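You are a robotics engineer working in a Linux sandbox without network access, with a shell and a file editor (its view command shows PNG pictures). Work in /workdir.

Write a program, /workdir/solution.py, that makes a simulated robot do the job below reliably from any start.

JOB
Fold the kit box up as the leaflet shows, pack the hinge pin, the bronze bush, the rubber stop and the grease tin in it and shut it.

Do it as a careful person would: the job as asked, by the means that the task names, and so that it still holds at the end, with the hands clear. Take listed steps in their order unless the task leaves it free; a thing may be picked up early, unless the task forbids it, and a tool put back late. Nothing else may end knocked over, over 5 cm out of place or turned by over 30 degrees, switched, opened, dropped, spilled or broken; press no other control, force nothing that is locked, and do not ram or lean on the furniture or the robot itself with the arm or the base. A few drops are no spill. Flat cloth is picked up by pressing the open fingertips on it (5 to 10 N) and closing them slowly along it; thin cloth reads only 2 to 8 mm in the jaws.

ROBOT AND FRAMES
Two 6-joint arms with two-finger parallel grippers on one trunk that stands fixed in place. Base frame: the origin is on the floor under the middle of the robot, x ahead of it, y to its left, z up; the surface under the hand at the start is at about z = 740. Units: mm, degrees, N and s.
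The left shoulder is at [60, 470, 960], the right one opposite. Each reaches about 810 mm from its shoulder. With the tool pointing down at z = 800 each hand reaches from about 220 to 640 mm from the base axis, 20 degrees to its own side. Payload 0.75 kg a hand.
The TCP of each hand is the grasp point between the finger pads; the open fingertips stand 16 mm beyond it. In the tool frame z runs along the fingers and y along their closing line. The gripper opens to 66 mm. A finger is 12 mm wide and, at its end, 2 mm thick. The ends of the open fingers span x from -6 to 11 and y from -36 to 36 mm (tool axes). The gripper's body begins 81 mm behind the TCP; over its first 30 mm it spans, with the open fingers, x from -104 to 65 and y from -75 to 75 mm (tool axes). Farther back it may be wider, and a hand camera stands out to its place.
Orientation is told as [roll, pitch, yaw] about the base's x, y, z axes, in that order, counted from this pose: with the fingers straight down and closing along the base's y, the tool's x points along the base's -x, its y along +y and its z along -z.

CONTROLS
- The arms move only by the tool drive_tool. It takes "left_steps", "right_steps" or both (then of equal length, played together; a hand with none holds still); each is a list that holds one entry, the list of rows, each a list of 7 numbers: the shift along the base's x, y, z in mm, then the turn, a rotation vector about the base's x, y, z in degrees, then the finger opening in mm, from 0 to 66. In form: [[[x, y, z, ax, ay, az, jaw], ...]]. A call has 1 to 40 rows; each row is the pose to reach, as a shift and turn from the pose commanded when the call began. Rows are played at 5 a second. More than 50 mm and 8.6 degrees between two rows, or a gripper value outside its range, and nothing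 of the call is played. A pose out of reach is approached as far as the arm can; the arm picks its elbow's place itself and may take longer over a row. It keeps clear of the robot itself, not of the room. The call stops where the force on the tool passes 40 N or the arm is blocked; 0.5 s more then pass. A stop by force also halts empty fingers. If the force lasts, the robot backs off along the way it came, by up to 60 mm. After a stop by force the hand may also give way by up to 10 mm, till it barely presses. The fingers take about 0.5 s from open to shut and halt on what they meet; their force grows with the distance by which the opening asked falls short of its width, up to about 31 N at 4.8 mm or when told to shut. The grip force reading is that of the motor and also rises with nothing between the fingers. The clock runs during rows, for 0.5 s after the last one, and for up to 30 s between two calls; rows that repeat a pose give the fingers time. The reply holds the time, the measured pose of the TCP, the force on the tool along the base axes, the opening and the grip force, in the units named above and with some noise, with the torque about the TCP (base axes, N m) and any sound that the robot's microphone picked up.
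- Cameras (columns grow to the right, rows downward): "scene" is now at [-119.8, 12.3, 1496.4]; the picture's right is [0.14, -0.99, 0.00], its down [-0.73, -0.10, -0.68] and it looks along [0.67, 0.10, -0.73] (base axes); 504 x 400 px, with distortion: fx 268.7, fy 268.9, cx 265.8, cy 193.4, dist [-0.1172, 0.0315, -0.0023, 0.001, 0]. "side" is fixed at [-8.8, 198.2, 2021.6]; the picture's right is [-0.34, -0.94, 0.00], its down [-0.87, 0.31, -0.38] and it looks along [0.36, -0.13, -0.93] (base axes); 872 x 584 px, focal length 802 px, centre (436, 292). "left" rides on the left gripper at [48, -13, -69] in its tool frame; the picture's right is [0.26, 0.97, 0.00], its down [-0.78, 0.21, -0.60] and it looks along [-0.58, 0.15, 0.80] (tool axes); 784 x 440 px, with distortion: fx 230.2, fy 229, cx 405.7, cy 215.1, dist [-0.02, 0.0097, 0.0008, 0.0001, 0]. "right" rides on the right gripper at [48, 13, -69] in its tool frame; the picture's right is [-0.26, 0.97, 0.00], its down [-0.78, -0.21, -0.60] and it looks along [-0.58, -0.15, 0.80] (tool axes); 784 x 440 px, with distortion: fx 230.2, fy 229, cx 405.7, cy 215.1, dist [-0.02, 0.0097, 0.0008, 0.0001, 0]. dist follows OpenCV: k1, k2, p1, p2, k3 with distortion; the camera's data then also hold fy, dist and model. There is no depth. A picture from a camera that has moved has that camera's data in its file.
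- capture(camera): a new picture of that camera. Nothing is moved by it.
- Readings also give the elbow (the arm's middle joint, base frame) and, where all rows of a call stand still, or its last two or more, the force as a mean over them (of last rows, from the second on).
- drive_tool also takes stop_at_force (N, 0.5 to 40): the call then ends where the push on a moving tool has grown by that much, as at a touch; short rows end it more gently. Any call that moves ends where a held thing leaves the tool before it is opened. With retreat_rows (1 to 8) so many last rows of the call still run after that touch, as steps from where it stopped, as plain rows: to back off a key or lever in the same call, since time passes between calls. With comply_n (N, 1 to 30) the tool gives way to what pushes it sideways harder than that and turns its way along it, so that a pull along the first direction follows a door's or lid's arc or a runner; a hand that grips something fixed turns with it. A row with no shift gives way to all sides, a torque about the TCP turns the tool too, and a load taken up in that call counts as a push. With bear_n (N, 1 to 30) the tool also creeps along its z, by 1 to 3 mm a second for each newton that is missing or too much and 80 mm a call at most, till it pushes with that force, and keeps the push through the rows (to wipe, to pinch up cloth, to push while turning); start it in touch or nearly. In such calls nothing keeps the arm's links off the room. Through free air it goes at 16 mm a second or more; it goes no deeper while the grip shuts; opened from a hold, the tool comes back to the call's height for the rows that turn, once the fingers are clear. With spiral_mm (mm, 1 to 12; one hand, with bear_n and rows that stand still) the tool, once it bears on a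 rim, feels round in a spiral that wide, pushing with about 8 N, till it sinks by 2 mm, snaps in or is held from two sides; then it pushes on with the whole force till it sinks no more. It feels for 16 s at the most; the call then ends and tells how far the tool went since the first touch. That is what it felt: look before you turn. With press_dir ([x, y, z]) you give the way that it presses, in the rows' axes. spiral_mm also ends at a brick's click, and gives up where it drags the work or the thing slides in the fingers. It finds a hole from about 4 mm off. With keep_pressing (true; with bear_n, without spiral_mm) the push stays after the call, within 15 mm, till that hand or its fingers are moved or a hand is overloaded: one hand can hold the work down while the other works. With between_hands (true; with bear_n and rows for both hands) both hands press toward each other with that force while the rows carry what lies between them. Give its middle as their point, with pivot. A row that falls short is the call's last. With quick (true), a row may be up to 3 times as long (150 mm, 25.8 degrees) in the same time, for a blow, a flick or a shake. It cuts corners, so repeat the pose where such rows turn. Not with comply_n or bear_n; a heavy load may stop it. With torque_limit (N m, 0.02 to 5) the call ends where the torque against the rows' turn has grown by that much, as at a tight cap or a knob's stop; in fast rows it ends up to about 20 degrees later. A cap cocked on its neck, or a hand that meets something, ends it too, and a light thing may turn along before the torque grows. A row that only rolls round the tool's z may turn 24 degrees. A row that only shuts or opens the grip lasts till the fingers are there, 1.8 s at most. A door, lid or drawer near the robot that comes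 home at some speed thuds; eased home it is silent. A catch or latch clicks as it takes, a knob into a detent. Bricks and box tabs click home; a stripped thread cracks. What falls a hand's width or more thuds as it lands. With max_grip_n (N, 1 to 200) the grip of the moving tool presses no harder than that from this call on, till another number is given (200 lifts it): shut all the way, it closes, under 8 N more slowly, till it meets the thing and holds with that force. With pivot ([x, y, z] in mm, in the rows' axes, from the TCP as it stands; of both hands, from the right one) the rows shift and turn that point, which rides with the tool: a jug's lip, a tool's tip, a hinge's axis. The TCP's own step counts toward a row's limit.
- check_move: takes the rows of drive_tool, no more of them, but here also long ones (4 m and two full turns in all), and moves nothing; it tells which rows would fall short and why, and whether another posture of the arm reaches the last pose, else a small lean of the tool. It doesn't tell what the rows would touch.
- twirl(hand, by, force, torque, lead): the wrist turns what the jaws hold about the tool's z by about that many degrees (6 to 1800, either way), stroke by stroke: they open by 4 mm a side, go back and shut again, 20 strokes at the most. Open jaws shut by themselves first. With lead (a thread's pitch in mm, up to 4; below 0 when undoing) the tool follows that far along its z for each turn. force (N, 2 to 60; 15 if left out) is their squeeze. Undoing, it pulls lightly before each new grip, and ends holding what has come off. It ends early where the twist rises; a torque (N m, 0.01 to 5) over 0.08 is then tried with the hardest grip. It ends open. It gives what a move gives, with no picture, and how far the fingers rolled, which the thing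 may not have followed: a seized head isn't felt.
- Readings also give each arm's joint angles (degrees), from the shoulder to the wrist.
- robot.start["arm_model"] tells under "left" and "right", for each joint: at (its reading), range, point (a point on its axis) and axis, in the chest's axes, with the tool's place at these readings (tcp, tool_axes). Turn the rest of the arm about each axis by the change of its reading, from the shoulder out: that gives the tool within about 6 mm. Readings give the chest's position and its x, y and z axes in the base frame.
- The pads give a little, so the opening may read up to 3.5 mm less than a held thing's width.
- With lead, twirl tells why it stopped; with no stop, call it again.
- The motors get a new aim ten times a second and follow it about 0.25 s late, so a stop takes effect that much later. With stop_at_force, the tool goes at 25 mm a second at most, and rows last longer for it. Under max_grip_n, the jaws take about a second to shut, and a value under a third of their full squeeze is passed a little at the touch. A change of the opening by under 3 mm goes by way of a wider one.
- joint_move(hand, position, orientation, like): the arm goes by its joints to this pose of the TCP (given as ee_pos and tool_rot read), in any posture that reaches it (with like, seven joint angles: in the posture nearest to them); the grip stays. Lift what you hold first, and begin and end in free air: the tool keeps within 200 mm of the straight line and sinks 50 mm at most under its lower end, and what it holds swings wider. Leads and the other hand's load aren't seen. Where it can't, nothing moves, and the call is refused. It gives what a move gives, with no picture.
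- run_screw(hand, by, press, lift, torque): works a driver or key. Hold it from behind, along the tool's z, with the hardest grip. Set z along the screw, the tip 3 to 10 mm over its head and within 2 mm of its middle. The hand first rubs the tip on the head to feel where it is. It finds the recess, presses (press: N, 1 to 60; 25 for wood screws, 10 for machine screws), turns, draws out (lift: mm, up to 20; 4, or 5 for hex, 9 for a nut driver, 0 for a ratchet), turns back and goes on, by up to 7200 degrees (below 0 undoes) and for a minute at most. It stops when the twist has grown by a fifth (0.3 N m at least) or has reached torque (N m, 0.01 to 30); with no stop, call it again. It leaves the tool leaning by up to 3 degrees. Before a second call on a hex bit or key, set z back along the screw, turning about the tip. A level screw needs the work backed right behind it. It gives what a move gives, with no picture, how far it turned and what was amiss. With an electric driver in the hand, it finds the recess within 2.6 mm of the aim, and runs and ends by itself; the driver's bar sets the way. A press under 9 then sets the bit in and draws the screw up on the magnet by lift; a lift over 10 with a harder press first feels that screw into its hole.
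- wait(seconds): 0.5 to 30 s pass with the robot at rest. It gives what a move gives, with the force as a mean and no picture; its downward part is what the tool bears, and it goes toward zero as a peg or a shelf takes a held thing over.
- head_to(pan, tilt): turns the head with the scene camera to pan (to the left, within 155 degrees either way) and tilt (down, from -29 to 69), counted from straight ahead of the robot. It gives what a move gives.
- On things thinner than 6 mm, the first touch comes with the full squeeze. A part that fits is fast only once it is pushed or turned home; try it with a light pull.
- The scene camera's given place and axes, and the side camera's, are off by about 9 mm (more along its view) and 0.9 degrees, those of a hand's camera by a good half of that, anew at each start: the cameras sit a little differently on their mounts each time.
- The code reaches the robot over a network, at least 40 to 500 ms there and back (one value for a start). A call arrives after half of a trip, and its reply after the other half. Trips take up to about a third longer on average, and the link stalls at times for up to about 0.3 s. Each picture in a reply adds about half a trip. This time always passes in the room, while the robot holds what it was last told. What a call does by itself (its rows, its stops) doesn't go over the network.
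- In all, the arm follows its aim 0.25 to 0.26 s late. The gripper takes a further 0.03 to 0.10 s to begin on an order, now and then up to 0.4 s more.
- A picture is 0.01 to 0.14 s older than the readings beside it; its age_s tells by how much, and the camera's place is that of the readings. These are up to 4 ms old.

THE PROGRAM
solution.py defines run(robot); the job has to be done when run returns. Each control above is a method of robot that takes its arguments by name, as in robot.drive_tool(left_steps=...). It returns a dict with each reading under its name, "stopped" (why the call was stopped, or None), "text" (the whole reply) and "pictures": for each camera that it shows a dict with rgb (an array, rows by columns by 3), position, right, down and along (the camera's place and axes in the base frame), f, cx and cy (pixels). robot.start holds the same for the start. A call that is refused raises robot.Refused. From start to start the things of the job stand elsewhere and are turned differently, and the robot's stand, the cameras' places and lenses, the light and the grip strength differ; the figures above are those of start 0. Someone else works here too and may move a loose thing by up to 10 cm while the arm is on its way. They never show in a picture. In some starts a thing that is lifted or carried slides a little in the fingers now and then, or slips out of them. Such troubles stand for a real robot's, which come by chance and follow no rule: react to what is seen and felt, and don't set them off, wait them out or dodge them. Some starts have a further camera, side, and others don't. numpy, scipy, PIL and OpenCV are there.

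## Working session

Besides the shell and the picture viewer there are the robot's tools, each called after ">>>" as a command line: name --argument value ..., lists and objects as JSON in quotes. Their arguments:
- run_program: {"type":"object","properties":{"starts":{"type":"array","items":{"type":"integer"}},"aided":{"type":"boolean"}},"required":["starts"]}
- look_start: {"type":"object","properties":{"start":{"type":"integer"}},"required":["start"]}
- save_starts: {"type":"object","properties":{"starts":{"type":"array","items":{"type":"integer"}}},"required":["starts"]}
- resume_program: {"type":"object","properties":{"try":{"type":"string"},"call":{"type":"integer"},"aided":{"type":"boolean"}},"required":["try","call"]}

Start 0 reads:
t: 0.0
left_ee_pos: [331.8, 122.2, 1051.8]
left_tool_rot: [1.1, 0.8, -0.2]
left_ft_force: [-0.3, 0.8, -0.3]
left_ft_torque: [0.0, 0.01, -0.02]
left_opening: 66.0
left_finger_force: 0.0
left_joint angles: [52.0, 17.5, 0.0, 68.0, 0.0, 95.8, 51.7]
left_elbow: [150.2, 354.1, 1228.0]
right_ee_pos: [314.5, -161.4, 1057.5]
right_tool_rot: [-1.0, 0.6, 0.3]
right_ft_force: [-0.8, 0.2, 0.9]
right_ft_torque: [0.02, 0.04, 0.04]
right_opening: 66.0
right_finger_force: 0.0
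right_joint angles: [50.5, 8.7, 0.0, 79.5, -0.1, 93.0, 50.2]
right_elbow: [126.0, -390.0, 1248.1]
chest position: [-0.1, 0.1, 960.0]
chest axes: [[1.0, 0.0004, 0.0], [-0.0004, 1.0, 0.0], [0.0, 0.0, 1.0]]
head pan, tilt: [8.1, 47.3]
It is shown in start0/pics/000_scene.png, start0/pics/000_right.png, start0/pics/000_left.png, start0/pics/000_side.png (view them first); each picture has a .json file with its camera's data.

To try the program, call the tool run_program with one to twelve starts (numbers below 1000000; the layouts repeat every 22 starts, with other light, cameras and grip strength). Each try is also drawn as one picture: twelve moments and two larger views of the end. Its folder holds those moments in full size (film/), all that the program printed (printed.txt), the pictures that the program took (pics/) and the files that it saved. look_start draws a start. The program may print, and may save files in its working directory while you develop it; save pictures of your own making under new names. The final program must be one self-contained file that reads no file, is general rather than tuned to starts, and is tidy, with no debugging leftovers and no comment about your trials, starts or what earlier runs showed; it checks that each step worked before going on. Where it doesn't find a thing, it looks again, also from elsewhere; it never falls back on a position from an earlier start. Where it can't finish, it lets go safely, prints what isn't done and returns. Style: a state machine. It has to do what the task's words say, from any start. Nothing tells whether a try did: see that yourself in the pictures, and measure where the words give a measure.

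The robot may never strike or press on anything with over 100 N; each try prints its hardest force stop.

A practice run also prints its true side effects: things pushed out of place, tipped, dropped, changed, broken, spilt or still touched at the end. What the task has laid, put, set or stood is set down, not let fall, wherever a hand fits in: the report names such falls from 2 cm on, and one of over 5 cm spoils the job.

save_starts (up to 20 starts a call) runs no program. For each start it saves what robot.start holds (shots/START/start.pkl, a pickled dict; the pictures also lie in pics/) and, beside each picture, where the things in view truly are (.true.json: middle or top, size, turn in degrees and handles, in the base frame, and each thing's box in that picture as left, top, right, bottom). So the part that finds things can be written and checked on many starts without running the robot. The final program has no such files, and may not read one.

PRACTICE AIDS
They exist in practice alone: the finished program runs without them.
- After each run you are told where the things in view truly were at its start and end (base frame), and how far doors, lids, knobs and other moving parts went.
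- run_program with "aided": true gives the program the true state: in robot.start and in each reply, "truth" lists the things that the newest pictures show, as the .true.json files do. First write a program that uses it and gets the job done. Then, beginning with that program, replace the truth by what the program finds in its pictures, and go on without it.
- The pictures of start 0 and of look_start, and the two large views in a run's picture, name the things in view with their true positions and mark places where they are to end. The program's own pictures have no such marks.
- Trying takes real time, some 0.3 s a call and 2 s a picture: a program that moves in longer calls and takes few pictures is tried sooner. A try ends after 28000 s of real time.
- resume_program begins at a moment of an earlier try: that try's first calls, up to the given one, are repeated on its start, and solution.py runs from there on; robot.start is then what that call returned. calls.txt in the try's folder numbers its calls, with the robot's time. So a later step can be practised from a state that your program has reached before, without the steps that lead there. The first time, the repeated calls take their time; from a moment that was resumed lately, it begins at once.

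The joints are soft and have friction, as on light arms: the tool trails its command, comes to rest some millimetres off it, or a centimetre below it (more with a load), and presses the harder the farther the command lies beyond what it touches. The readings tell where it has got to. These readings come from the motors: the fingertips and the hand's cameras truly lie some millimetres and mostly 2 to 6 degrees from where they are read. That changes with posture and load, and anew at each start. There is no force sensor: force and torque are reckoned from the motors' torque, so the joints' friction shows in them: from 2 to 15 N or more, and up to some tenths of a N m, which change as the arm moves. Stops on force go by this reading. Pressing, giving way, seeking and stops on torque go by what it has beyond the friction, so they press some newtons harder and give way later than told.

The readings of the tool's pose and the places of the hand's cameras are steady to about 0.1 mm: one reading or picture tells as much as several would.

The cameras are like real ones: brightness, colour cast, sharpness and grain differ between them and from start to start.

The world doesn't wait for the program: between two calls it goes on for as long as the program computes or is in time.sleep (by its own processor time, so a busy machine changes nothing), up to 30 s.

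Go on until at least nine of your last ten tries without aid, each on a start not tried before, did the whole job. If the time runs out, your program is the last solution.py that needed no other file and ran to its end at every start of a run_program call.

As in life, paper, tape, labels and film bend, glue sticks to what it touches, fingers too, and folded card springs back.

```bash
cd /workdir; ls -laR . | head -50; cat start0/pics/*.json; nproc; free -g; python3 -V; pip list 2>/dev/null
```

```text
.:
total 16
drwxr-xr-x  4 agent agent 4096 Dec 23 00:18 .
drwxr-xr-x 22 root  root  4096 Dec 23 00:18 ..
drwxr-xr-x  2 agent agent 4096 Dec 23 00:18 pics
drwxr-xr-x  3 agent agent 4096 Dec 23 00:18 start0

./pics:
total 8
drwxr-xr-x 2 agent agent 4096 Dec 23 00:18 .
drwxr-xr-x 4 agent agent 4096 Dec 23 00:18 ..

./start0:
total 12
drwxr-xr-x 3 agent agent 4096 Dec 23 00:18 .
drwxr-xr-x 4 agent agent 4096 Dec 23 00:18 ..
drwxr-xr-x 2 agent agent 4096 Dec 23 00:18 pics

./start0/pics:
total 1892
drwxr-xr-x 2 agent agent   4096 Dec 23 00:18 .
drwxr-xr-x 3 agent agent   4096 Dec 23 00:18 ..
-rw-r--r-- 1 agent agent    271 Jan  1  1970 000_left.json
-rw-r--r-- 1 agent agent 405920 Jan  1  1970 000_left.png
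-rw-r--r-- 1 agent agent    275 Jan  1  1970 000_right.json
-rw-r--r-- 1 agent agent 454879 Jan  1  1970 000_right.png
-rw-r--r-- 1 agent agent    271 Jan  1  1970 000_scene.json
-rw-r--r-- 1 agent agent 309767 Jan  1  1970 000_scene.png
-rw-r--r-- 1 agent agent    196 Jan  1  1970 000_side.json
-rw-r--r-- 1 agent agent 731647 Jan  1  1970 000_side.png
{"position": [285.4, 108.4, 1121.6], "right": [-0.2524, 0.9674, 0.0215], "down": [0.7849, 0.1916, 0.5893], "along": [0.566, 0.1656, -0.8076], "f": 230.2, "cx": 405.7, "cy": 215.1, "fy": 229.0, "dist": [-0.02, 0.0097, 0.0008, 0.0001, 0], "model": "radial", "age_s": 0.033}{"position": [268.0, -147.7, 1127.7], "right": [0.2511, 0.9677, -0.0196], "down": [0.7837, -0.1914, 0.5909], "along": [0.5682, -0.1637, -0.8065], "f": 230.2, "cx": 405.7, "cy": 215.1, "fy": 229.0, "dist": [-0.02, 0.0097, 0.0008, 0.0001, 0], "model": "radial", "age_s": 0.035}{"position": [-119.8, 12.3, 1496.4], "right": [0.141, -0.99, 0.0], "down": [-0.7275, -0.1036, -0.6782], "along": [0.6715, 0.0956, -0.7349], "f": 268.7, "cx": 265.8, "cy": 193.4, "fy": 268.9, "dist": [-0.1172, 0.0315, -0.0023, 0.001, 0], "model": "radial", "age_s": 0.043}{"position": [-8.8, 198.2, 2021.6], "right": [-0.3377, -0.9413, 0.0], "down": [-0.8708, 0.3124, -0.3797], "along": [0.3574, -0.1282, -0.9251], "f": 802.3, "cx": 436.0, "cy": 292.0, "age_s": 0.044}2
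               total        used        free      shared  buff/cache   available
Mem:               3           0           3           0           0           3
Swap:              0           0           0
Python 3.13.15
```

View /workdir/start0/pics/000_scene.png

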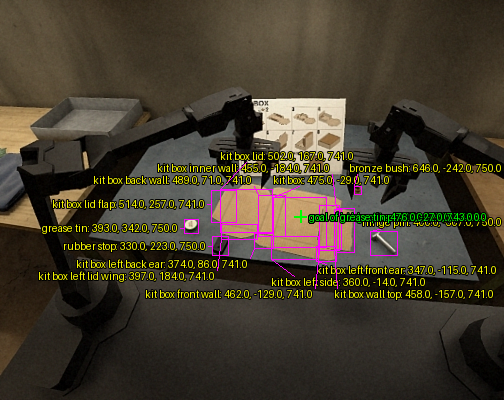

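View /workdir/start0/pics/000_right.png

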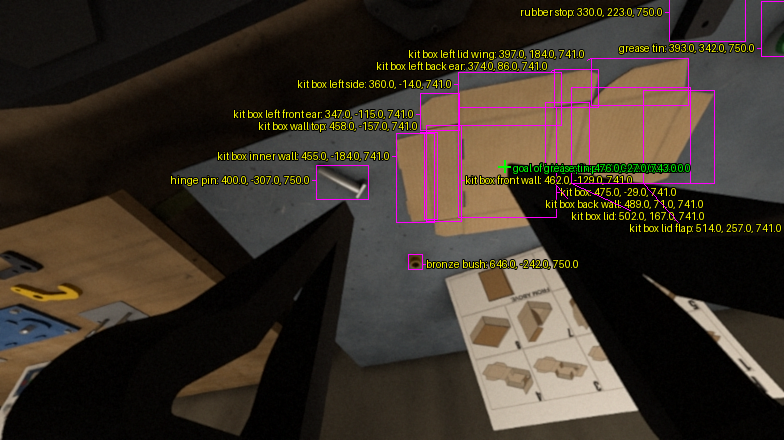

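View /workdir/start0/pics/000_left.png

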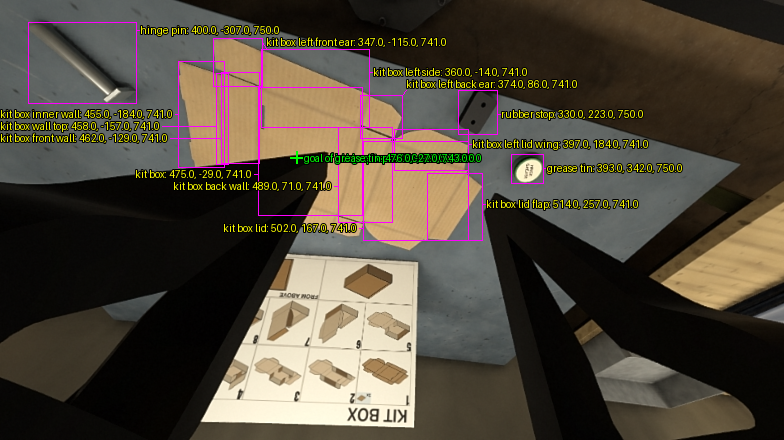

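View /workdir/start0/pics/000_side.png

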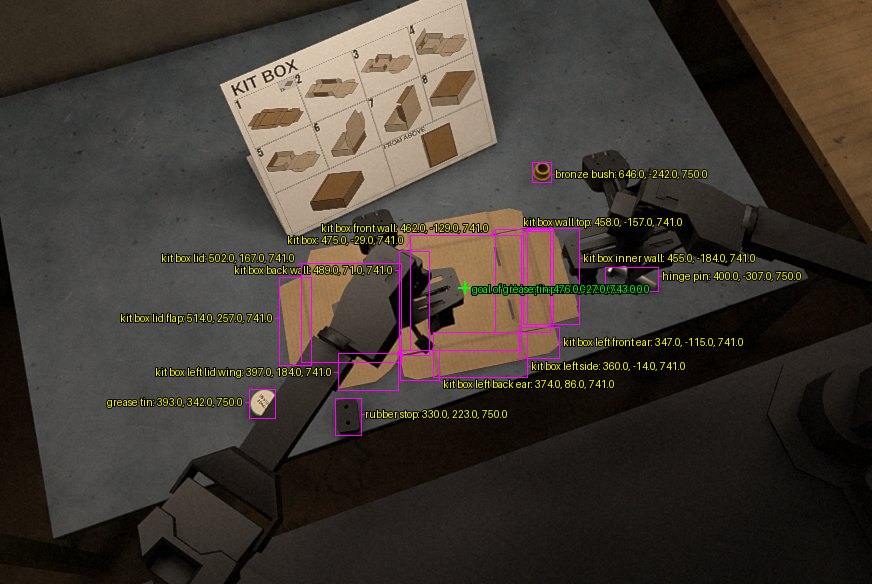

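>>> save_starts --starts '[0,1,2,3,4,5,6,7,8,9,10,11]'

```text
shots/0: start.pkl, pics/000_scene.true.json, pics/000_right.true.json, pics/000_left.true.json, pics/000_side.true.json
shots/1: start.pkl, pics/000_scene.true.json, pics/000_right.true.json, pics/000_left.true.json, pics/000_side.true.json
shots/2: start.pkl, pics/000_scene.true.json, pics/000_right.true.json, pics/000_left.true.json, pics/000_side.true.json
shots/3: start.pkl, pics/000_scene.true.json, pics/000_right.true.json, pics/000_left.true.json, pics/000_side.true.json
shots/4: start.pkl, pics/000_scene.true.json, pics/000_right.true.json, pics/000_left.true.json, pics/000_side.true.json
shots/5: start.pkl, pics/000_scene.true.json, pics/000_right.true.json, pics/000_left.true.json, pics/000_side.true.json
shots/6: start.pkl, pics/000_scene.true.json, pics/000_right.true.json, pics/000_left.true.json, pics/000_side.true.json
shots/7: start.pkl, pics/000_scene.true.json, pics/000_right.true.json, pics/000_left.true.json, pics/000_side.true.json
shots/8: start.pkl, pics/000_scene.true.json, pics/000_right.true.json, pics/000_left.true.json, pics/000_side.true.json
shots/9: start.pkl, pics/000_scene.true.json, pics/000_right.true.json, pics/000_left.true.json, pics/000_side.true.json
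shots/10: start.pkl, pics/000_scene.true.json, pics/000_right.true.json, pics/000_left.true.json, pics/000_side.true.json
shots/11: start.pkl, pics/000_scene.true.json, pics/000_right.true.json, pics/000_left.true.json, pics/000_side.true.json
```

>>> save_starts --starts '[12,13,14,15,16,17,18,19,20,21]'

```text
shots/12: start.pkl, pics/000_scene.true.json, pics/000_right.true.json, pics/000_left.true.json, pics/000_side.true.json
shots/13: start.pkl, pics/000_scene.true.json, pics/000_right.true.json, pics/000_left.true.json, pics/000_side.true.json
shots/14: start.pkl, pics/000_scene.true.json, pics/000_right.true.json, pics/000_left.true.json, pics/000_side.true.json
shots/15: start.pkl, pics/000_scene.true.json, pics/000_right.true.json, pics/000_left.true.json, pics/000_side.true.json
shots/16: start.pkl, pics/000_scene.true.json, pics/000_right.true.json, pics/000_left.true.json, pics/000_side.true.json
shots/17: start.pkl, pics/000_scene.true.json, pics/000_right.true.json, pics/000_left.true.json, pics/000_side.true.json
shots/18: start.pkl, pics/000_scene.true.json, pics/000_right.true.json, pics/000_left.true.json, pics/000_side.true.json
shots/19: start.pkl, pics/000_scene.true.json, pics/000_right.true.json, pics/000_left.true.json, pics/000_side.true.json
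shots/20: start.pkl, pics/000_scene.true.json, pics/000_right.true.json, pics/000_left.true.json, pics/000_side.true.json
shots/21: start.pkl, pics/000_scene.true.json, pics/000_right.true.json, pics/000_left.true.json, pics/000_side.true.json
```

```bash
cd /workdir; ls shots/0/pics; cat shots/0/pics/000_side.true.json; python3 -c "
import pickle
s=pickle.load(open('shots/0/start.pkl','rb'))
for k,v in s.items():
    if k=='pictures':
        for c,p in v.items(): print(c,{a:(b if a!='rgb' else b.shape) for a,b in p.items()})
    else: print(k,v)
"
```

```text
000_left.json
000_left.png
000_left.true.json
000_right.json
000_right.png
000_right.true.json
000_scene.json
000_scene.png
000_scene.true.json
000_side.json
000_side.png
000_side.true.json
{"time_s": 0.0, "things": [{"name": "kit box", "centre": [475.0, -29.0, 741.0], "size": [183.0, 153.0, 3.0], "yaw": -8.0, "tilt": 0, "foot_top_z": [740.0, 743.0], "box": [410, 235, 521, 350]}, {"name": "hinge pin", "centre": [400.0, -307.0, 750.0], "size": [84.0, 33.0, 22.0], "yaw": 39.0, "tilt": 2, "foot_top_z": [738.0, 762.0], "box": [605, 267, 658, 291]}, {"name": "kit box inside", "top": [476.0, -27.0, 743.0], "size": [156.0, 116.0], "yaw": -8.0}, {"name": "bronze bush", "centre": [646.0, -242.0, 750.0], "size": [34.0, 34.0, 20.0], "yaw": 161.0, "tilt": 0, "foot_top_z": [740.0, 760.0], "box": [532, 162, 551, 182]}, {"name": "rubber stop", "centre": [330.0, 223.0, 750.0], "size": [52.0, 34.0, 20.0], "yaw": 170.0, "tilt": 0, "foot_top_z": [740.0, 760.0], "box": [335, 398, 361, 435]}, {"name": "grease tin", "centre": [393.0, 342.0, 750.0], "size": [46.0, 46.0, 20.0], "yaw": 23.0, "tilt": 0, "foot_top_z": [740.0, 760.0], "box": [249, 389, 275, 418]}, {"name": "kit box left back ear", "centre": [374.0, 86.0, 741.0], "handles":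 [[386.0, 106.0, 741.0]], "moves": "turns", "axis": [0.99, -0.13, 0.0], "pivot": [369.0, 59.0, 741.0], "now": 0.0, "shut_open": [90.0, 0.0], "box": [400, 350, 439, 380]}, {"name": "kit box left front ear", "centre": [347.0, -115.0, 741.0], "handles": [[353.0, -139.0, 741.0]], "moves": "turns", "axis": [-0.99, 0.13, 0.0], "pivot": [350.0, -86.0, 741.0], "now": -0.0, "shut_open": [90.0, 0.0], "box": [519, 327, 559, 358]}, {"name": "kit box left lid wing", "centre": [397.0, 184.0, 741.0], "handles": [[385.0, 197.0, 741.0]], "moves": "turns", "axis": [0.13, 0.99, 0.0], "pivot": [415.0, 178.0, 741.0], "now": 0.0, "shut_open": [90.0, 0.0], "box": [338, 353, 398, 390]}, {"name": "kit box left side", "centre": [360.0, -14.0, 741.0], "moves": "turns", "axis": [0.13, 0.99, 0.0], "pivot": [385.0, -17.0, 741.0], "now": 0.0, "shut_open": [90.0, 0.0], "box": [433, 332, 527, 377]}, {"name": "kit box inner wall", "centre": [455.0, -184.0, 741.0], "handles": [[452.0, -200.0, 741.0]], "moves": "turns", "axis": [-0.99, 0.13, 0.0], "pivot": [458.0, -160.0, 741.0], "now": -0.0, "shut_open": [90.0, 0.0], "box": [527, 228, 579, 324]}, {"name": "kit box wall top", "centre": [458.0, -157.0, 741.0], "moves": "turns", "axis": [-0.99, 0.13, 0.0], "pivot": [459.0, -153.0, 741.0], "now": -0.0, "shut_open": [90.0, 0.0], "box": [523, 231, 553, 324]}, {"name": "kit box back wall", "centre": [489.0, 71.0, 741.0], "moves": "turns", "axis": [0.99, -0.13, 0.0], "pivot": [485.0, 47.0, 741.0], "now": -0.0, "shut_open": [90.0, 0.0], "box": [399, 251, 429, 355]}, {"name": "kit box front wall", "centre": [462.0, -129.0, 741.0], "moves": "turns", "axis": [-0.99, 0.13, 0.0], "pivot": [465.0, -105.0, 741.0], "now": -0.0, "shut_open": [90.0, 0.0], "box": [495, 229, 550, 332]}, {"name": "kit box lid", "centre": [502.0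, 167.0, 741.0], "moves": "turns", "axis": [0.99, -0.13, 0.0], "pivot": [492.0, 96.0, 741.0], "now": 0.0, "shut_open": [90.0, 0.0], "box": [301, 263, 401, 362]}, {"name": "kit box lid flap", "centre": [514.0, 257.0, 741.0], "handles": [[515.0, 270.0, 741.0]], "moves": "turns", "axis": [0.99, -0.13, 0.0], "pivot": [511.0, 237.0, 741.0], "now": 0.0, "shut_open": [90.0, 0.0], "box": [279, 277, 311, 365]}]}stopped None
text t: 0.0
left_ee_pos: [331.8, 122.2, 1051.8]
left_tool_rot: [1.1, 0.8, -0.2]
left_ft_force: [-0.3, 0.8, -0.3]
left_ft_torque: [0.0, 0.01, -0.02]
left_opening: 66.0
left_finger_force: 0.0
left_joint angles: [52.0, 17.5, 0.0, 68.0, 0.0, 95.8, 51.7]
left_elbow: [150.2, 354.1, 1228.0]
right_ee_pos: [314.5, -161.4, 1057.5]
right_tool_rot: [-1.0, 0.6, 0.3]
right_ft_force: [-0.8, 0.2, 0.9]
right_ft_torque: [0.02, 0.04, 0.04]
right_opening: 66.0
right_finger_force: 0.0
right_joint angles: [50.5, 8.7, 0.0, 79.5, -0.1, 93.0, 50.2]
right_elbow: [126.0, -390.0, 1248.1]
chest position: [-0.1, 0.1, 960.0]
chest axes: [[1.0, 0.0004, 0.0], [-0.0004, 1.0, 0.0], [0.0, 0.0, 1.0]]
head pan, tilt: [8.1, 47.3]
t 0.0
left_ee_pos [331.8, 122.2, 1051.8]
left_tool_rot [1.1, 0.8, -0.2]
left_ft_force [-0.3, 0.8, -0.3]
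left_ft_torque [0.0, 0.01, -0.02]
left_opening 66.0
left_finger_force 0.0
left_joint angles [52.0, 17.5, 0.0, 68.0, 0.0, 95.8, 51.7]
left_elbow [150.2, 354.1, 1228.0]
right_ee_pos [314.5, -161.4, 1057.5]
right_tool_rot [-1.0, 0.6, 0.3]
right_ft_force [-0.8, 0.2, 0.9]
right_ft_torque [0.02, 0.04, 0.04]
right_opening 66.0
right_finger_force 0.0
right_joint angles [50.5, 8.7, 0.0, 79.5, -0.1, 93.0, 50.2]
right_elbow [126.0, -390.0, 1248.1]
chest position [-0.1, 0.1, 960.0]
chest axes [[1.0, 0.0004, 0.0], [-0.0004, 1.0, 0.0], [0.0, 0.0, 1.0]]
head pan, tilt [8.1, 47.3]
scene {'position': array([-119.8,   12.3, 1496.4]), 'right': array([ 0.141, -0.99 ,  0.   ]), 'down': array([-0.7275, -0.1036, -0.6782]), 'along': array([ 0.6715,  0.0956, -0.7349]), 'f': 268.7, 'cx': 265.8, 'cy': 193.4, 'fy': 268.9, 'dist': array([-0.1172,  0.0315, -0.0023,  0.001 ,  0.    ]), 'model': 'radial', 'age_s': 0.043, 'rgb': (400, 504, 3)}
right {'position': array([ 268. , -147.7, 1127.7]), 'right': array([ 0.2511,  0.9677, -0.0196]), 'down': array([ 0.7837, -0.1914,  0.5909]), 'along': array([ 0.5682, -0.1637, -0.8065]), 'f': 230.2, 'cx': 405.7, 'cy': 215.1, 'fy': 229.0, 'dist': array([-0.02  ,  0.0097,  0.0008,  0.0001,  0.    ]), 'model': 'radial', 'age_s': 0.035, 'rgb': (440, 784, 3)}
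left {'position': array([ 285.4,  108.4, 1121.6]), 'right': array([-0.2524,  0.9674,  0.0215]), 'down': array([0.7849, 0.1916, 0.5893]), 'along': array([ 0.566 ,  0.1656, -0.8076]), 'f': 230.2, 'cx': 405.7, 'cy': 215.1, 'fy': 229.0, 'dist': array([-0.02  ,  0.0097,  0.0008,  0.0001,  0.    ]), 'model': 'radial', 'age_s': 0.033, 'rgb': (440, 784, 3)}
side {'position': array([  -8.8,  198.2, 2021.6]), 'right': array([-0.3377, -0.9413,  0.    ]), 'down': array([-0.8708,  0.3124, -0.3797]), 'along': array([ 0.3574, -0.1282, -0.9251]), 'f': 802.3, 'cx': 436.0, 'cy': 292.0, 'age_s': 0.044, 'rgb': (584, 872, 3)}
arm_model {'left': {'at': [52.0, 17.53, 0.0, 68.01, -0.01, 95.81, 51.73], 'range': [[-175.0, 175.0], [-104.0, 70.0], [0.0, 0.0], [2.0, 178.0], [-175.0, 175.0], [-105.0, 126.0], [-175.0, 175.0]], 'point': [[60.0, 470.0, -48.0], [60.0, 470.0, 0.0], [60.0, 470.0, 0.0], [150.6, 354.0, 268.1], [273.4, 196.9, 283.7], [334.7, 118.3, 291.5], [333.2, 120.3, 186.7]], 'axis': [[0.0, 0.0, -1.0], [0.788, 0.6156, 0.0], [0.0, 0.0, 0.0], [0.788, 0.6156, 0.0], [-0.6138, 0.7856, -0.0777], [0.788, 0.6157, 0.0001], [0.0144, -0.0187, 0.9997]], 'slides': [False, False, False, False, False, False, False], 'tcp': [331.9, 122.1, 91.8], 'tool_axes': [[-0.9999, 0.0038, 0.0137], [0.0041, 0.9998, 0.0186], [-0.0137, 0.0187, -0.9997]]}, 'right': {'at': [50.53, 8.67, 0.0, 79.49, -0.1, 93.03, 50.22], 'range': [[-175.0, 175.0], [-104.0, 70.0], [0.0, 0.0], [2.0, 178.0], [-175.0, 175.0], [-105.0, 126.0], [-175.0, 175.0]], 'point': [[60.0, -470.0, -48.1], [60.0, -470.0, 0.0], [60.0, -470.0, 0.0], [126.2, -389.6, 287.6], [253.2, -235.3, 294.0], [316.8, -158.2, 297.2], [315.5, -160.0, 192.5]], 'axis': [[0.0, 0.0, 1.0], [-0.7719, 0.6357, 0.0], [0.0, 0.0, 0.0], [-0.7719, 0.6357, 0.0], [0.6354, 0.7715, 0.0321],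 [-0.7719, 0.6357, -0.0017], [-0.0118, -0.017, -0.9998]], 'slides': [False, False, False, False, False, False, False], 'tcp': [314.5, -161.6, 97.5], 'tool_axes': [[-0.9999, -0.0044, 0.0111], [-0.0045, 0.9998, -0.017], [-0.011, -0.017, -0.9998]]}}
```

```bash
cd /workdir; python3 -c "
import json,glob,pickle
for s in range(22):
    d={}
    for f in glob.glob(f'shots/{s}/pics/*.true.json'):
        for t in json.load(open(f))['things']: d[t['name']]=t
    st=pickle.load(open(f'shots/{s}/start.pkl','rb'))
    print(s, list(st['pictures'].keys()), st['chest position'], st['head pan, tilt'], st['pictures']['scene']['rgb'].shape, st['pictures']['scene']['f'], st['pictures']['left']['rgb'].shape,st['pictures']['left']['f'])
    for n in ['kit box','kit box inside','hinge pin','bronze bush','rubber stop','grease tin']:
        if n in d: print('   ',n,d[n].get('centre',d[n].get('top')),d[n]['size'],d[n]['yaw'])
    print('   ',[n for n in d if n not in ['kit box','kit box inside','hinge pin','bronze bush','rubber stop','grease tin'] and not n.startswith('kit box')], d['kit box lid']['centre'])
"
python3 -c "
from PIL import Image
for cam,(w,h),n in [('side',(581,389),3),('scene',(504,400),4)]:
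  for k in range(2):
    ids=list(range(22))[k*12:(k+1)*12]
    im=Image.new('RGB',(w*n,h*(12//n)))
    for i,s in enumerate(ids):
        im.paste(Image.open(f'/workdir/shots/{s}/pics/000_{cam}.png').resize((w,h)),((i%n)*w,(i//n)*h))
    im.save(f'/workdir/pics/m_{cam}{k}.png')
"
```

```text
0 ['scene', 'right', 'left', 'side'] [-0.1, 0.1, 960.0] [8.1, 47.3] (400, 504, 3) 268.7 (440, 784, 3) 230.2
    kit box [475.0, -29.0, 741.0] [183.0, 153.0, 3.0] -8.0
    kit box inside [476.0, -27.0, 743.0] [156.0, 116.0] -8.0
    hinge pin [400.0, -307.0, 750.0] [84.0, 33.0, 22.0] 39.0
    bronze bush [646.0, -242.0, 750.0] [34.0, 34.0, 20.0] 161.0
    rubber stop [330.0, 223.0, 750.0] [52.0, 34.0, 20.0] 170.0
    grease tin [393.0, 342.0, 750.0] [46.0, 46.0, 20.0] 23.0
    [] [502.0, 167.0, 741.0]
1 ['scene', 'right', 'left', 'side'] [0.1, 0.1, 960.0] [-6.7, 52.6] (400, 504, 3) 268.2 (440, 784, 3) 230.2
    kit box [339.0, 95.0, 741.0] [183.0, 153.0, 3.0] -179.0
    kit box inside [339.0, 93.0, 743.0] [156.0, 116.0] -179.0
    hinge pin [336.0, -328.0, 750.0] [84.0, 33.0, 22.0] -95.0
    bronze bush [517.0, -478.0, 750.0] [34.0, 34.0, 20.0] -160.0
    rubber stop [550.0, 382.0, 750.0] [52.0, 34.0, 20.0] 63.0
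    grease tin [422.0, 355.0, 750.0] [46.0, 46.0, 20.0] 14.0
    [] [341.0, -102.0, 741.0]
2 ['scene', 'right', 'left', 'side'] [-0.1, -0.1, 960.0] [-3.0, 53.7] (400, 504, 3) 282.7 (440, 784, 3) 230.2
    kit box [383.0, -41.0, 741.0] [183.0, 153.0, 3.0] 164.0
    kit box inside [383.0, -43.0, 743.0] [156.0, 116.0] 164.0
    hinge pin [456.0, -492.0, 750.0] [84.0, 33.0, 22.0] 55.0
    bronze bush [521.0, -273.0, 750.0] [34.0, 34.0, 20.0] -136.0
    rubber stop [490.0, 270.0, 750.0] [52.0, 34.0, 20.0] 56.0
    grease tin [381.0, 247.0, 750.0] [46.0, 46.0, 20.0] 94.0
    [] [329.0, -231.0, 741.0]
3 ['scene', 'right', 'left', 'side'] [-0.1, -0.2, 960.0] [-0.9, 51.9] (400, 504, 3) 301.4 (440, 784, 3) 230.2
    kit box [437.0, 65.0, 741.0] [183.0, 153.0, 3.0] -8.0
    kit box inside [437.0, 66.0, 743.0] [156.0, 116.0] -8.0
    hinge pin [538.0, -310.0, 750.0] [84.0, 33.0, 22.0] 148.0
    bronze bush [333.0, -300.0, 750.0] [34.0, 34.0, 20.0] 104.0
    rubber stop [312.0, 370.0, 750.0] [52.0, 34.0, 20.0] -79.0
    grease tin [283.0, 247.0, 750.0] [46.0, 46.0, 20.0] -89.0
    [] [465.0, 260.0, 741.0]
4 ['scene', 'right', 'left', 'side'] [0.0, 0.0, 960.0] [8.4, 60.9] (400, 504, 3) 301.9 (440, 784, 3) 230.2
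    kit box [443.0, -93.0, 741.0] [183.0, 153.0, 3.0] -153.0
    kit box inside [444.0, -94.0, 743.0] [156.0, 116.0] -153.0
    hinge pin [400.0, -342.0, 750.0] [84.0, 33.0, 22.0] -64.0
    bronze bush [333.0, -316.0, 750.0] [34.0, 34.0, 20.0] -89.0
    rubber stop [407.0, 264.0, 750.0] [52.0, 34.0, 20.0] -75.0
    grease tin [428.0, 500.0, 750.0] [46.0, 46.0, 20.0] -151.0Traceback (most recent call last):
  File "<string>", line 11, in <module>
    print('   ',[n for n in d if n not in ['kit box','kit box inside','hinge pin','bronze bush','rubber stop','grease tin'] and not n.startswith('kit box')], d['kit box lid']['centre'])
                                                                                                                                                              ~^^^^^^^^^^^^^^^
KeyError: 'kit box lid'
```

```bash
cd /workdir; python3 -c "
import json,glob,pickle
for s in range(22):
    d={}
    for f in glob.glob(f'shots/{s}/pics/*.true.json'):
        for t in json.load(open(f))['things']: d[t['name']]=t
    st=pickle.load(open(f'shots/{s}/start.pkl','rb'))
    print(s, list(st['pictures'].keys())[3:], st['pictures']['scene']['f'], st['pictures']['left']['f'], end=' ')
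    for n in ['kit box','hinge pin','bronze bush','rubber stop','grease tin']:
        if n in d: print(n.split()[1],[int(x) for x in d[n].get('centre',d[n].get('top'))],int(d[n]['yaw']),end=' | ')
    print(d['kit box']['size'],[n for n in d if n not in ['kit box','kit box inside','hinge pin','bronze bush','rubber stop','grease tin'] and not n.startswith('kit box')])
"
```

```text
0 ['side'] 268.7 230.2 box [475, -29, 741] -8 | pin [400, -307, 750] 39 | bush [646, -242, 750] 161 | stop [330, 223, 750] 170 | tin [393, 342, 750] 23 | [183.0, 153.0, 3.0] []
1 ['side'] 268.2 230.2 box [339, 95, 741] -179 | pin [336, -328, 750] -95 | bush [517, -478, 750] -160 | stop [550, 382, 750] 63 | tin [422, 355, 750] 14 | [183.0, 153.0, 3.0] []
2 ['side'] 282.7 230.2 box [383, -41, 741] 164 | pin [456, -492, 750] 55 | bush [521, -273, 750] -136 | stop [490, 270, 750] 56 | tin [381, 247, 750] 94 | [183.0, 153.0, 3.0] []
3 ['side'] 301.4 230.2 box [437, 65, 741] -8 | pin [538, -310, 750] 148 | bush [333, -300, 750] 104 | stop [312, 370, 750] -79 | tin [283, 247, 750] -89 | [183.0, 153.0, 3.0] []
4 ['side'] 301.9 230.2 box [443, -93, 741] -153 | pin [400, -342, 750] -64 | bush [333, -316, 750] -89 | stop [407, 264, 750] -75 | tin [428, 500, 750] -151 | [183.0, 153.0, 3.0] []
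5 ['side'] 285.8 230.2 box [471, 140, 741] 151 | pin [665, -189, 750] -141 | bush [455, -319, 750] -58 | stop [632, 499, 750] -55 | tin [446, 457, 750] -84 | [183.0, 153.0, 3.0] []
6 ['side'] 276.3 230.2 box [396, 7, 741] 164 | pin [366, -354, 750] -101 | bush [542, -301, 750] 166 | stop [563, 367, 750] -109 | tin [372, 304, 750] 146 | [183.0, 153.0, 3.0] []
7 ['side'] 269.1 230.2 box [432, -84, 741] -1 | pin [478, -337, 750] 81 | bush [440, -486, 750] -165 | stop [397, 404, 750] -94 | tin [635, 325, 750] -130 | [183.0, 153.0, 3.0] []
8 ['side'] 264.0 230.2 box [477, -65, 741] 1 | pin [432, -327, 750] 20 | bush [468, -264, 750] -177 | stop [372, 325, 750] 106 | tin [561, 347, 750] -137 | [183.0, 153.0, 3.0] []
9 ['side'] 277.2 230.2 box [332, -7, 741] -17 | pin [269, -363, 750] 108 | bush [343, -325, 750] 55 | stop [318, 377, 750] -97 | tin [634, 183, 750] 59 | [183.0, 153.0, 3.0] []
10 ['side'] 288.5 230.2 box [398, -78, 741] -6 | pin [347, -432, 750] -134 | bush [675, -194, 750] -173 | stop [344, 301, 750] -116 | tin [472, 345, 750] 21 | [183.0, 153.0, 3.0] []
11 ['side'] 310.9 230.2 box [471, -76, 741] 11 | pin [377, -385, 750] 117 | bush [337, -296, 750] -167 | stop [612, 424, 750] 125 | tin [353, 341, 750] 152 | [183.0, 153.0, 3.0] []
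12 ['side'] 230.2 230.2 box [411, -54, 741] -15 | pin [522, -364, 750] -26 | bush [330, -391, 750] 96 | stop [494, 474, 750] -114 | tin [346, 312, 750] -41 | [183.0, 153.0, 3.0] []
13 ['side'] 246.9 230.2 box [455, -109, 741] 5 | pin [421, -362, 750] 17 | bush [277, -309, 750] -140 | stop [362, 298, 750] -116 | tin [318, 422, 750] -96 | [183.0, 153.0, 3.0] []
14 ['side'] 298.2 230.2 box [472, -21, 741] 18 | pin [555, -426, 750] 171 | bush [596, -300, 750] -120 | stop [516, 381, 750] 170 | tin [666, 254, 750] 144 | [183.0, 153.0, 3.0] []
15 ['side'] 295.0 230.2 box [444, -2, 741] 7 | pin [511, -447, 750] 6 | bush [581, -298, 750] -167 | stop [392, 365, 750] -19 | tin [634, 233, 750] -178 | [183.0, 153.0, 3.0] []
16 ['side'] 257.5 230.2 box [433, 60, 741] 33 | pin [381, -380, 750] -134 | bush [405, -274, 750] -77 | stop [564, 366, 750] -166 | tin [372, 421, 750] 127 | [183.0, 153.0, 3.0] []
17 ['side'] 293.1 230.2 box [422, -96, 741] -11 | pin [602, -361, 750] -100 | bush [276, -284, 750] -59 | stop [245, 283, 750] -42 | tin [366, 317, 750] 29 | [183.0, 153.0, 3.0] []
18 ['side'] 251.6 230.2 box [461, -161, 741] -11 | pin [489, -408, 750] 77 | bush [355, -462, 750] -87 | stop [401, 284, 750] 104 | tin [587, 324, 750] 159 | [183.0, 153.0, 3.0] []
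19 ['side'] 305.6 230.2 box [421, -23, 741] 19 | pin [378, -327, 750] 41 | bush [553, -295, 750] -148 | stop [337, 354, 750] 42 | tin [583, 248, 750] -33 | [183.0, 153.0, 3.0] []
20 ['side'] 232.4 230.2 box [443, -7, 741] 16 | pin [480, -330, 750] 53 | bush [382, -311, 750] 24 | stop [565, 316, 750] 19 | tin [488, 349, 750] 110 | [183.0, 153.0, 3.0] []
21 ['side'] 292.0 230.2 box [458, -141, 741] -2 | pin [474, -462, 750] -102 | bush [336, -355, 750] -35 | stop [322, 239, 750] 115 | tin [585, 230, 750] -144 | [183.0, 153.0, 3.0] []
```

View /workdir/pics/m_side0.png

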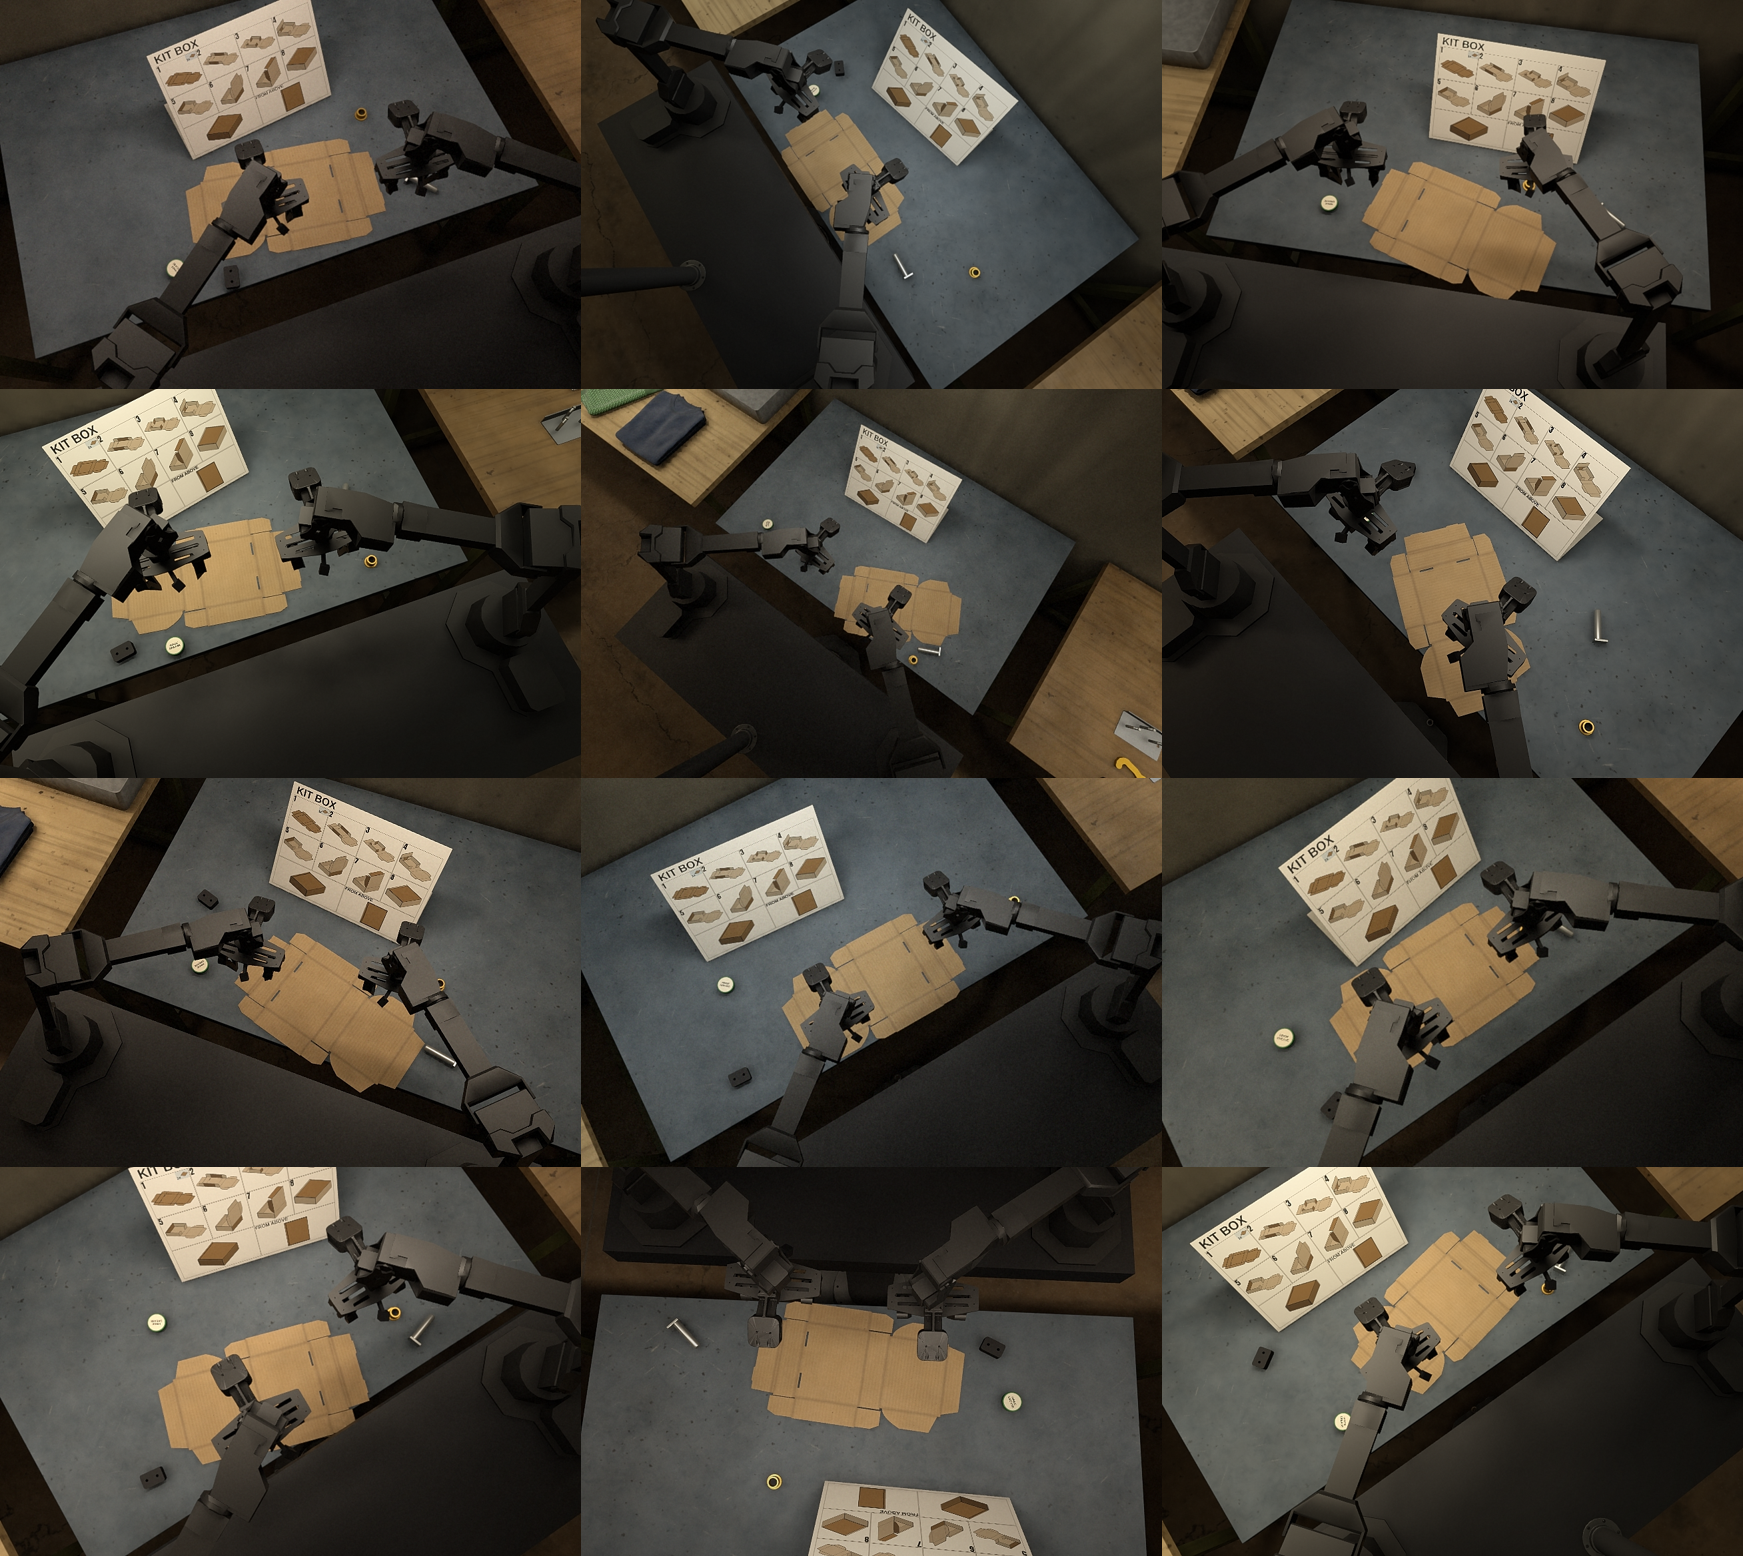

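View /workdir/pics/m_scene1.png

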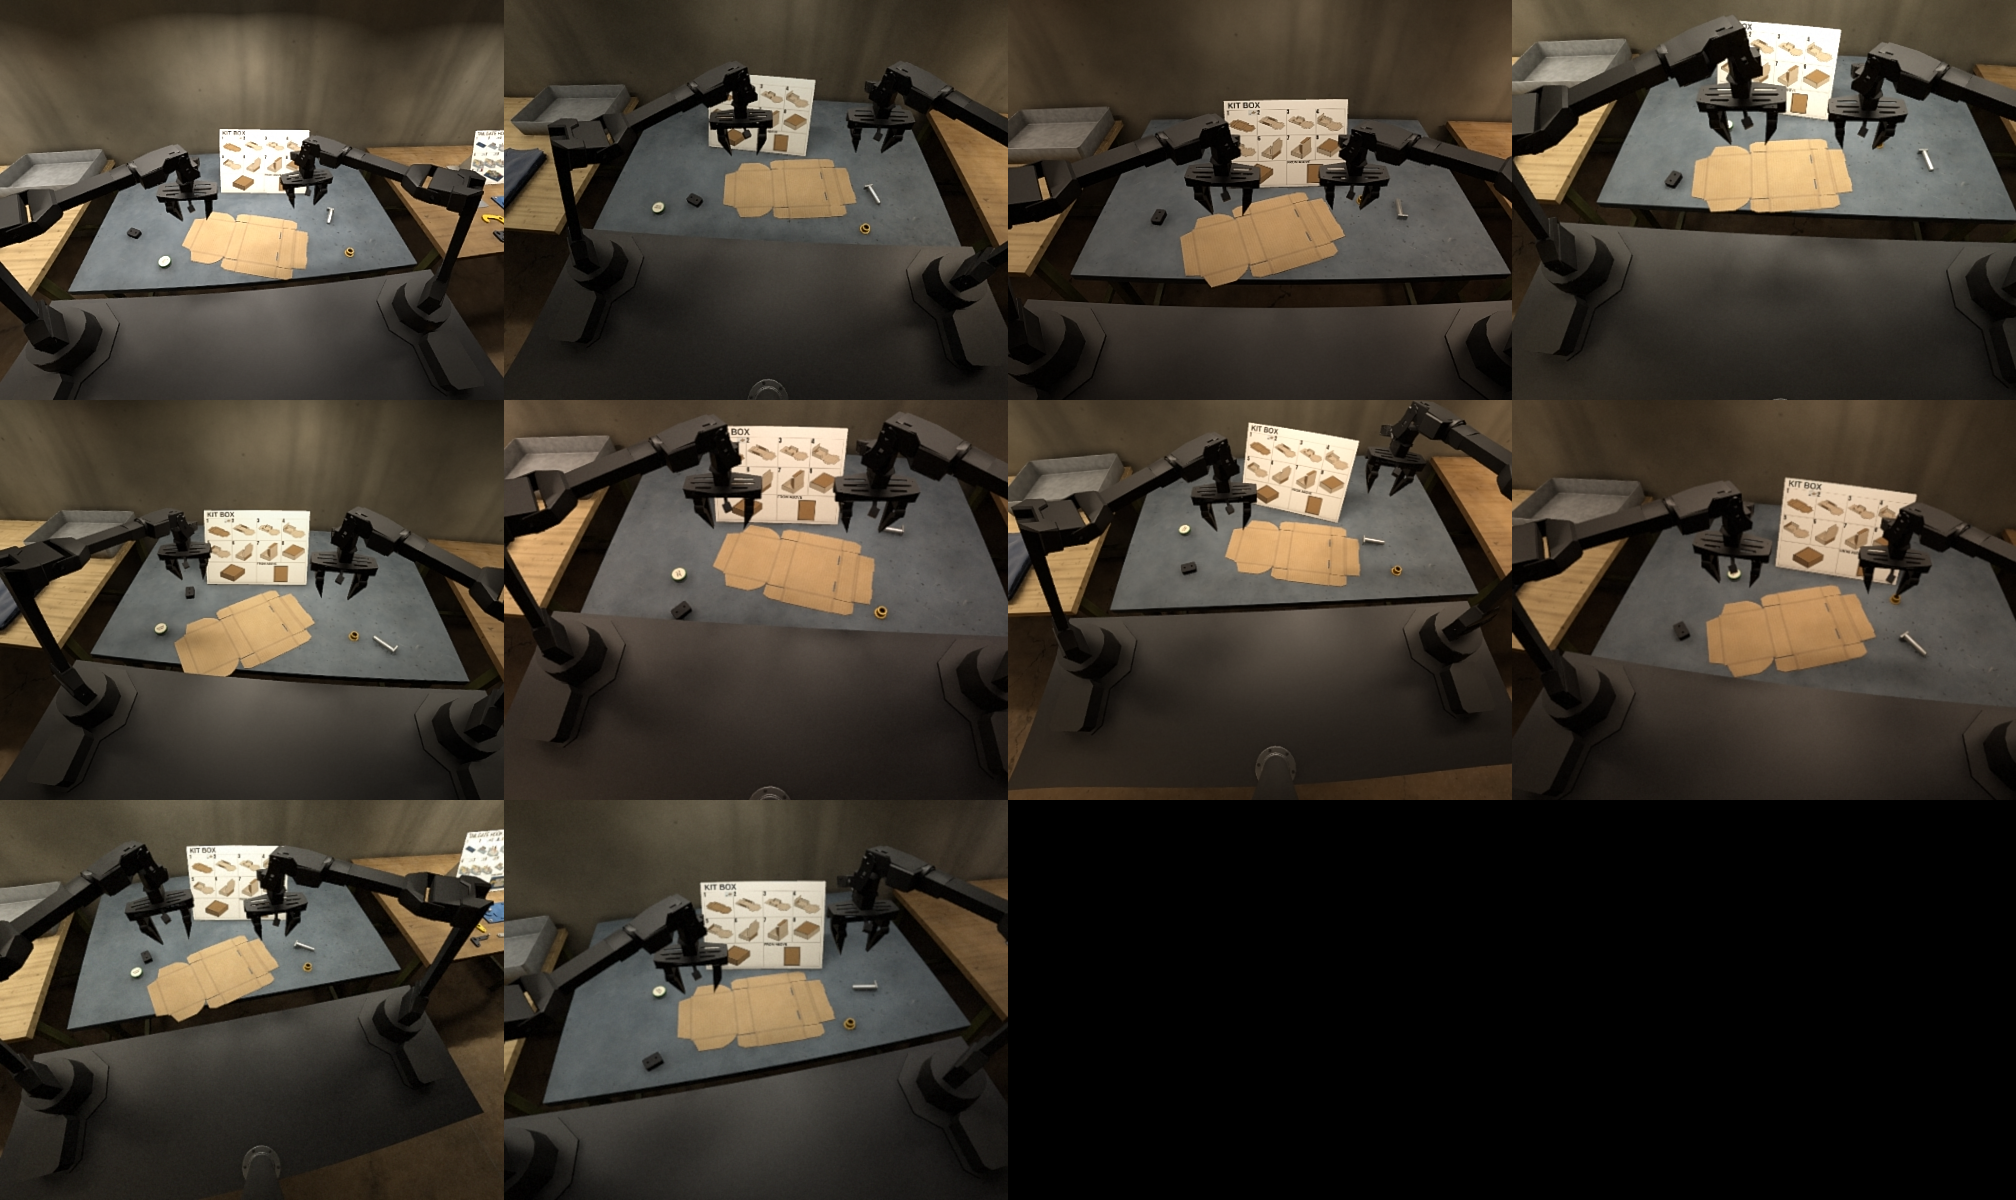

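```bash
cd /workdir; cat > solution.py <<'EOF'
import numpy as np, time
from scipy.spatial.transform import Rotation as Rot
R0=np.diag([-1.,1,-1])
def rotm(rpy): return Rot.from_euler('xyz',rpy,degrees=True).as_matrix()@R0
def run(robot):
    cmd={h:[np.array(robot.start[h+'_ee_pos'],float),rotm(robot.start[h+'_tool_rot']),66.] for h in('left','right')}
    def go(**t):
        n=1
        for h,(p,rpy,j) in t.items():
            d=np.array(p)-cmd[h][0]; r=Rot.from_matrix(rotm(rpy)@cmd[h][1].T).as_rotvec(degrees=True)
            n=max(n,int(np.linalg.norm(d)/30)+1,int(np.linalg.norm(r)/7)+1)
        kw={}
        for h,(p,rpy,j) in t.items():
            d=np.array(p)-cmd[h][0]; r=Rot.from_matrix(rotm(rpy)@cmd[h][1].T).as_rotvec(degrees=True)
            kw[h+'_steps']=[[[*map(float,d*min(i,n)/n),*map(float,r*min(i,n)/n),j] for i in range(1,n+3)]]
            cmd[h]=[np.array(p,float),rotm(rpy),j]
        t0=time.time()
        r=robot.drive_tool(**kw)
        print(t,time.time()-t0,'\n',r['text'],list(r.keys()),list(r['pictures'].keys()))
        return r
    go(left=([300,400,1050],[0,0,0],66),right=([300,-400,1050],[0,0,0],66))
    r=robot.capture(camera='side'); print(r['text'], r.get('truth'))
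    robot.capture(camera='scene')
    go(left=([640,60,1000],[0,-90,0],66))
    robot.capture(camera='left'); robot.capture(camera='side')
    go(left=([560,60,950],[0,-30,0],66))
    go(left=([450,60,900],[0,0,0],0))
    robot.capture(camera='left')
    go(left=([450,60,900],[0,0,0],0),right=([450,-100,930],[0,-110,90],66))
    robot.capture(camera='right'); robot.capture(camera='side'); robot.capture(camera='scene')
EOF
python3 -c "
from PIL import Image
im=Image.open('/workdir/shots/6/pics/000_side.png').crop((390,0,690,230)).resize((1500,1150),Image.LANCZOS); im.save('/workdir/pics/leaf.png')"
```

```text
(no output)
```

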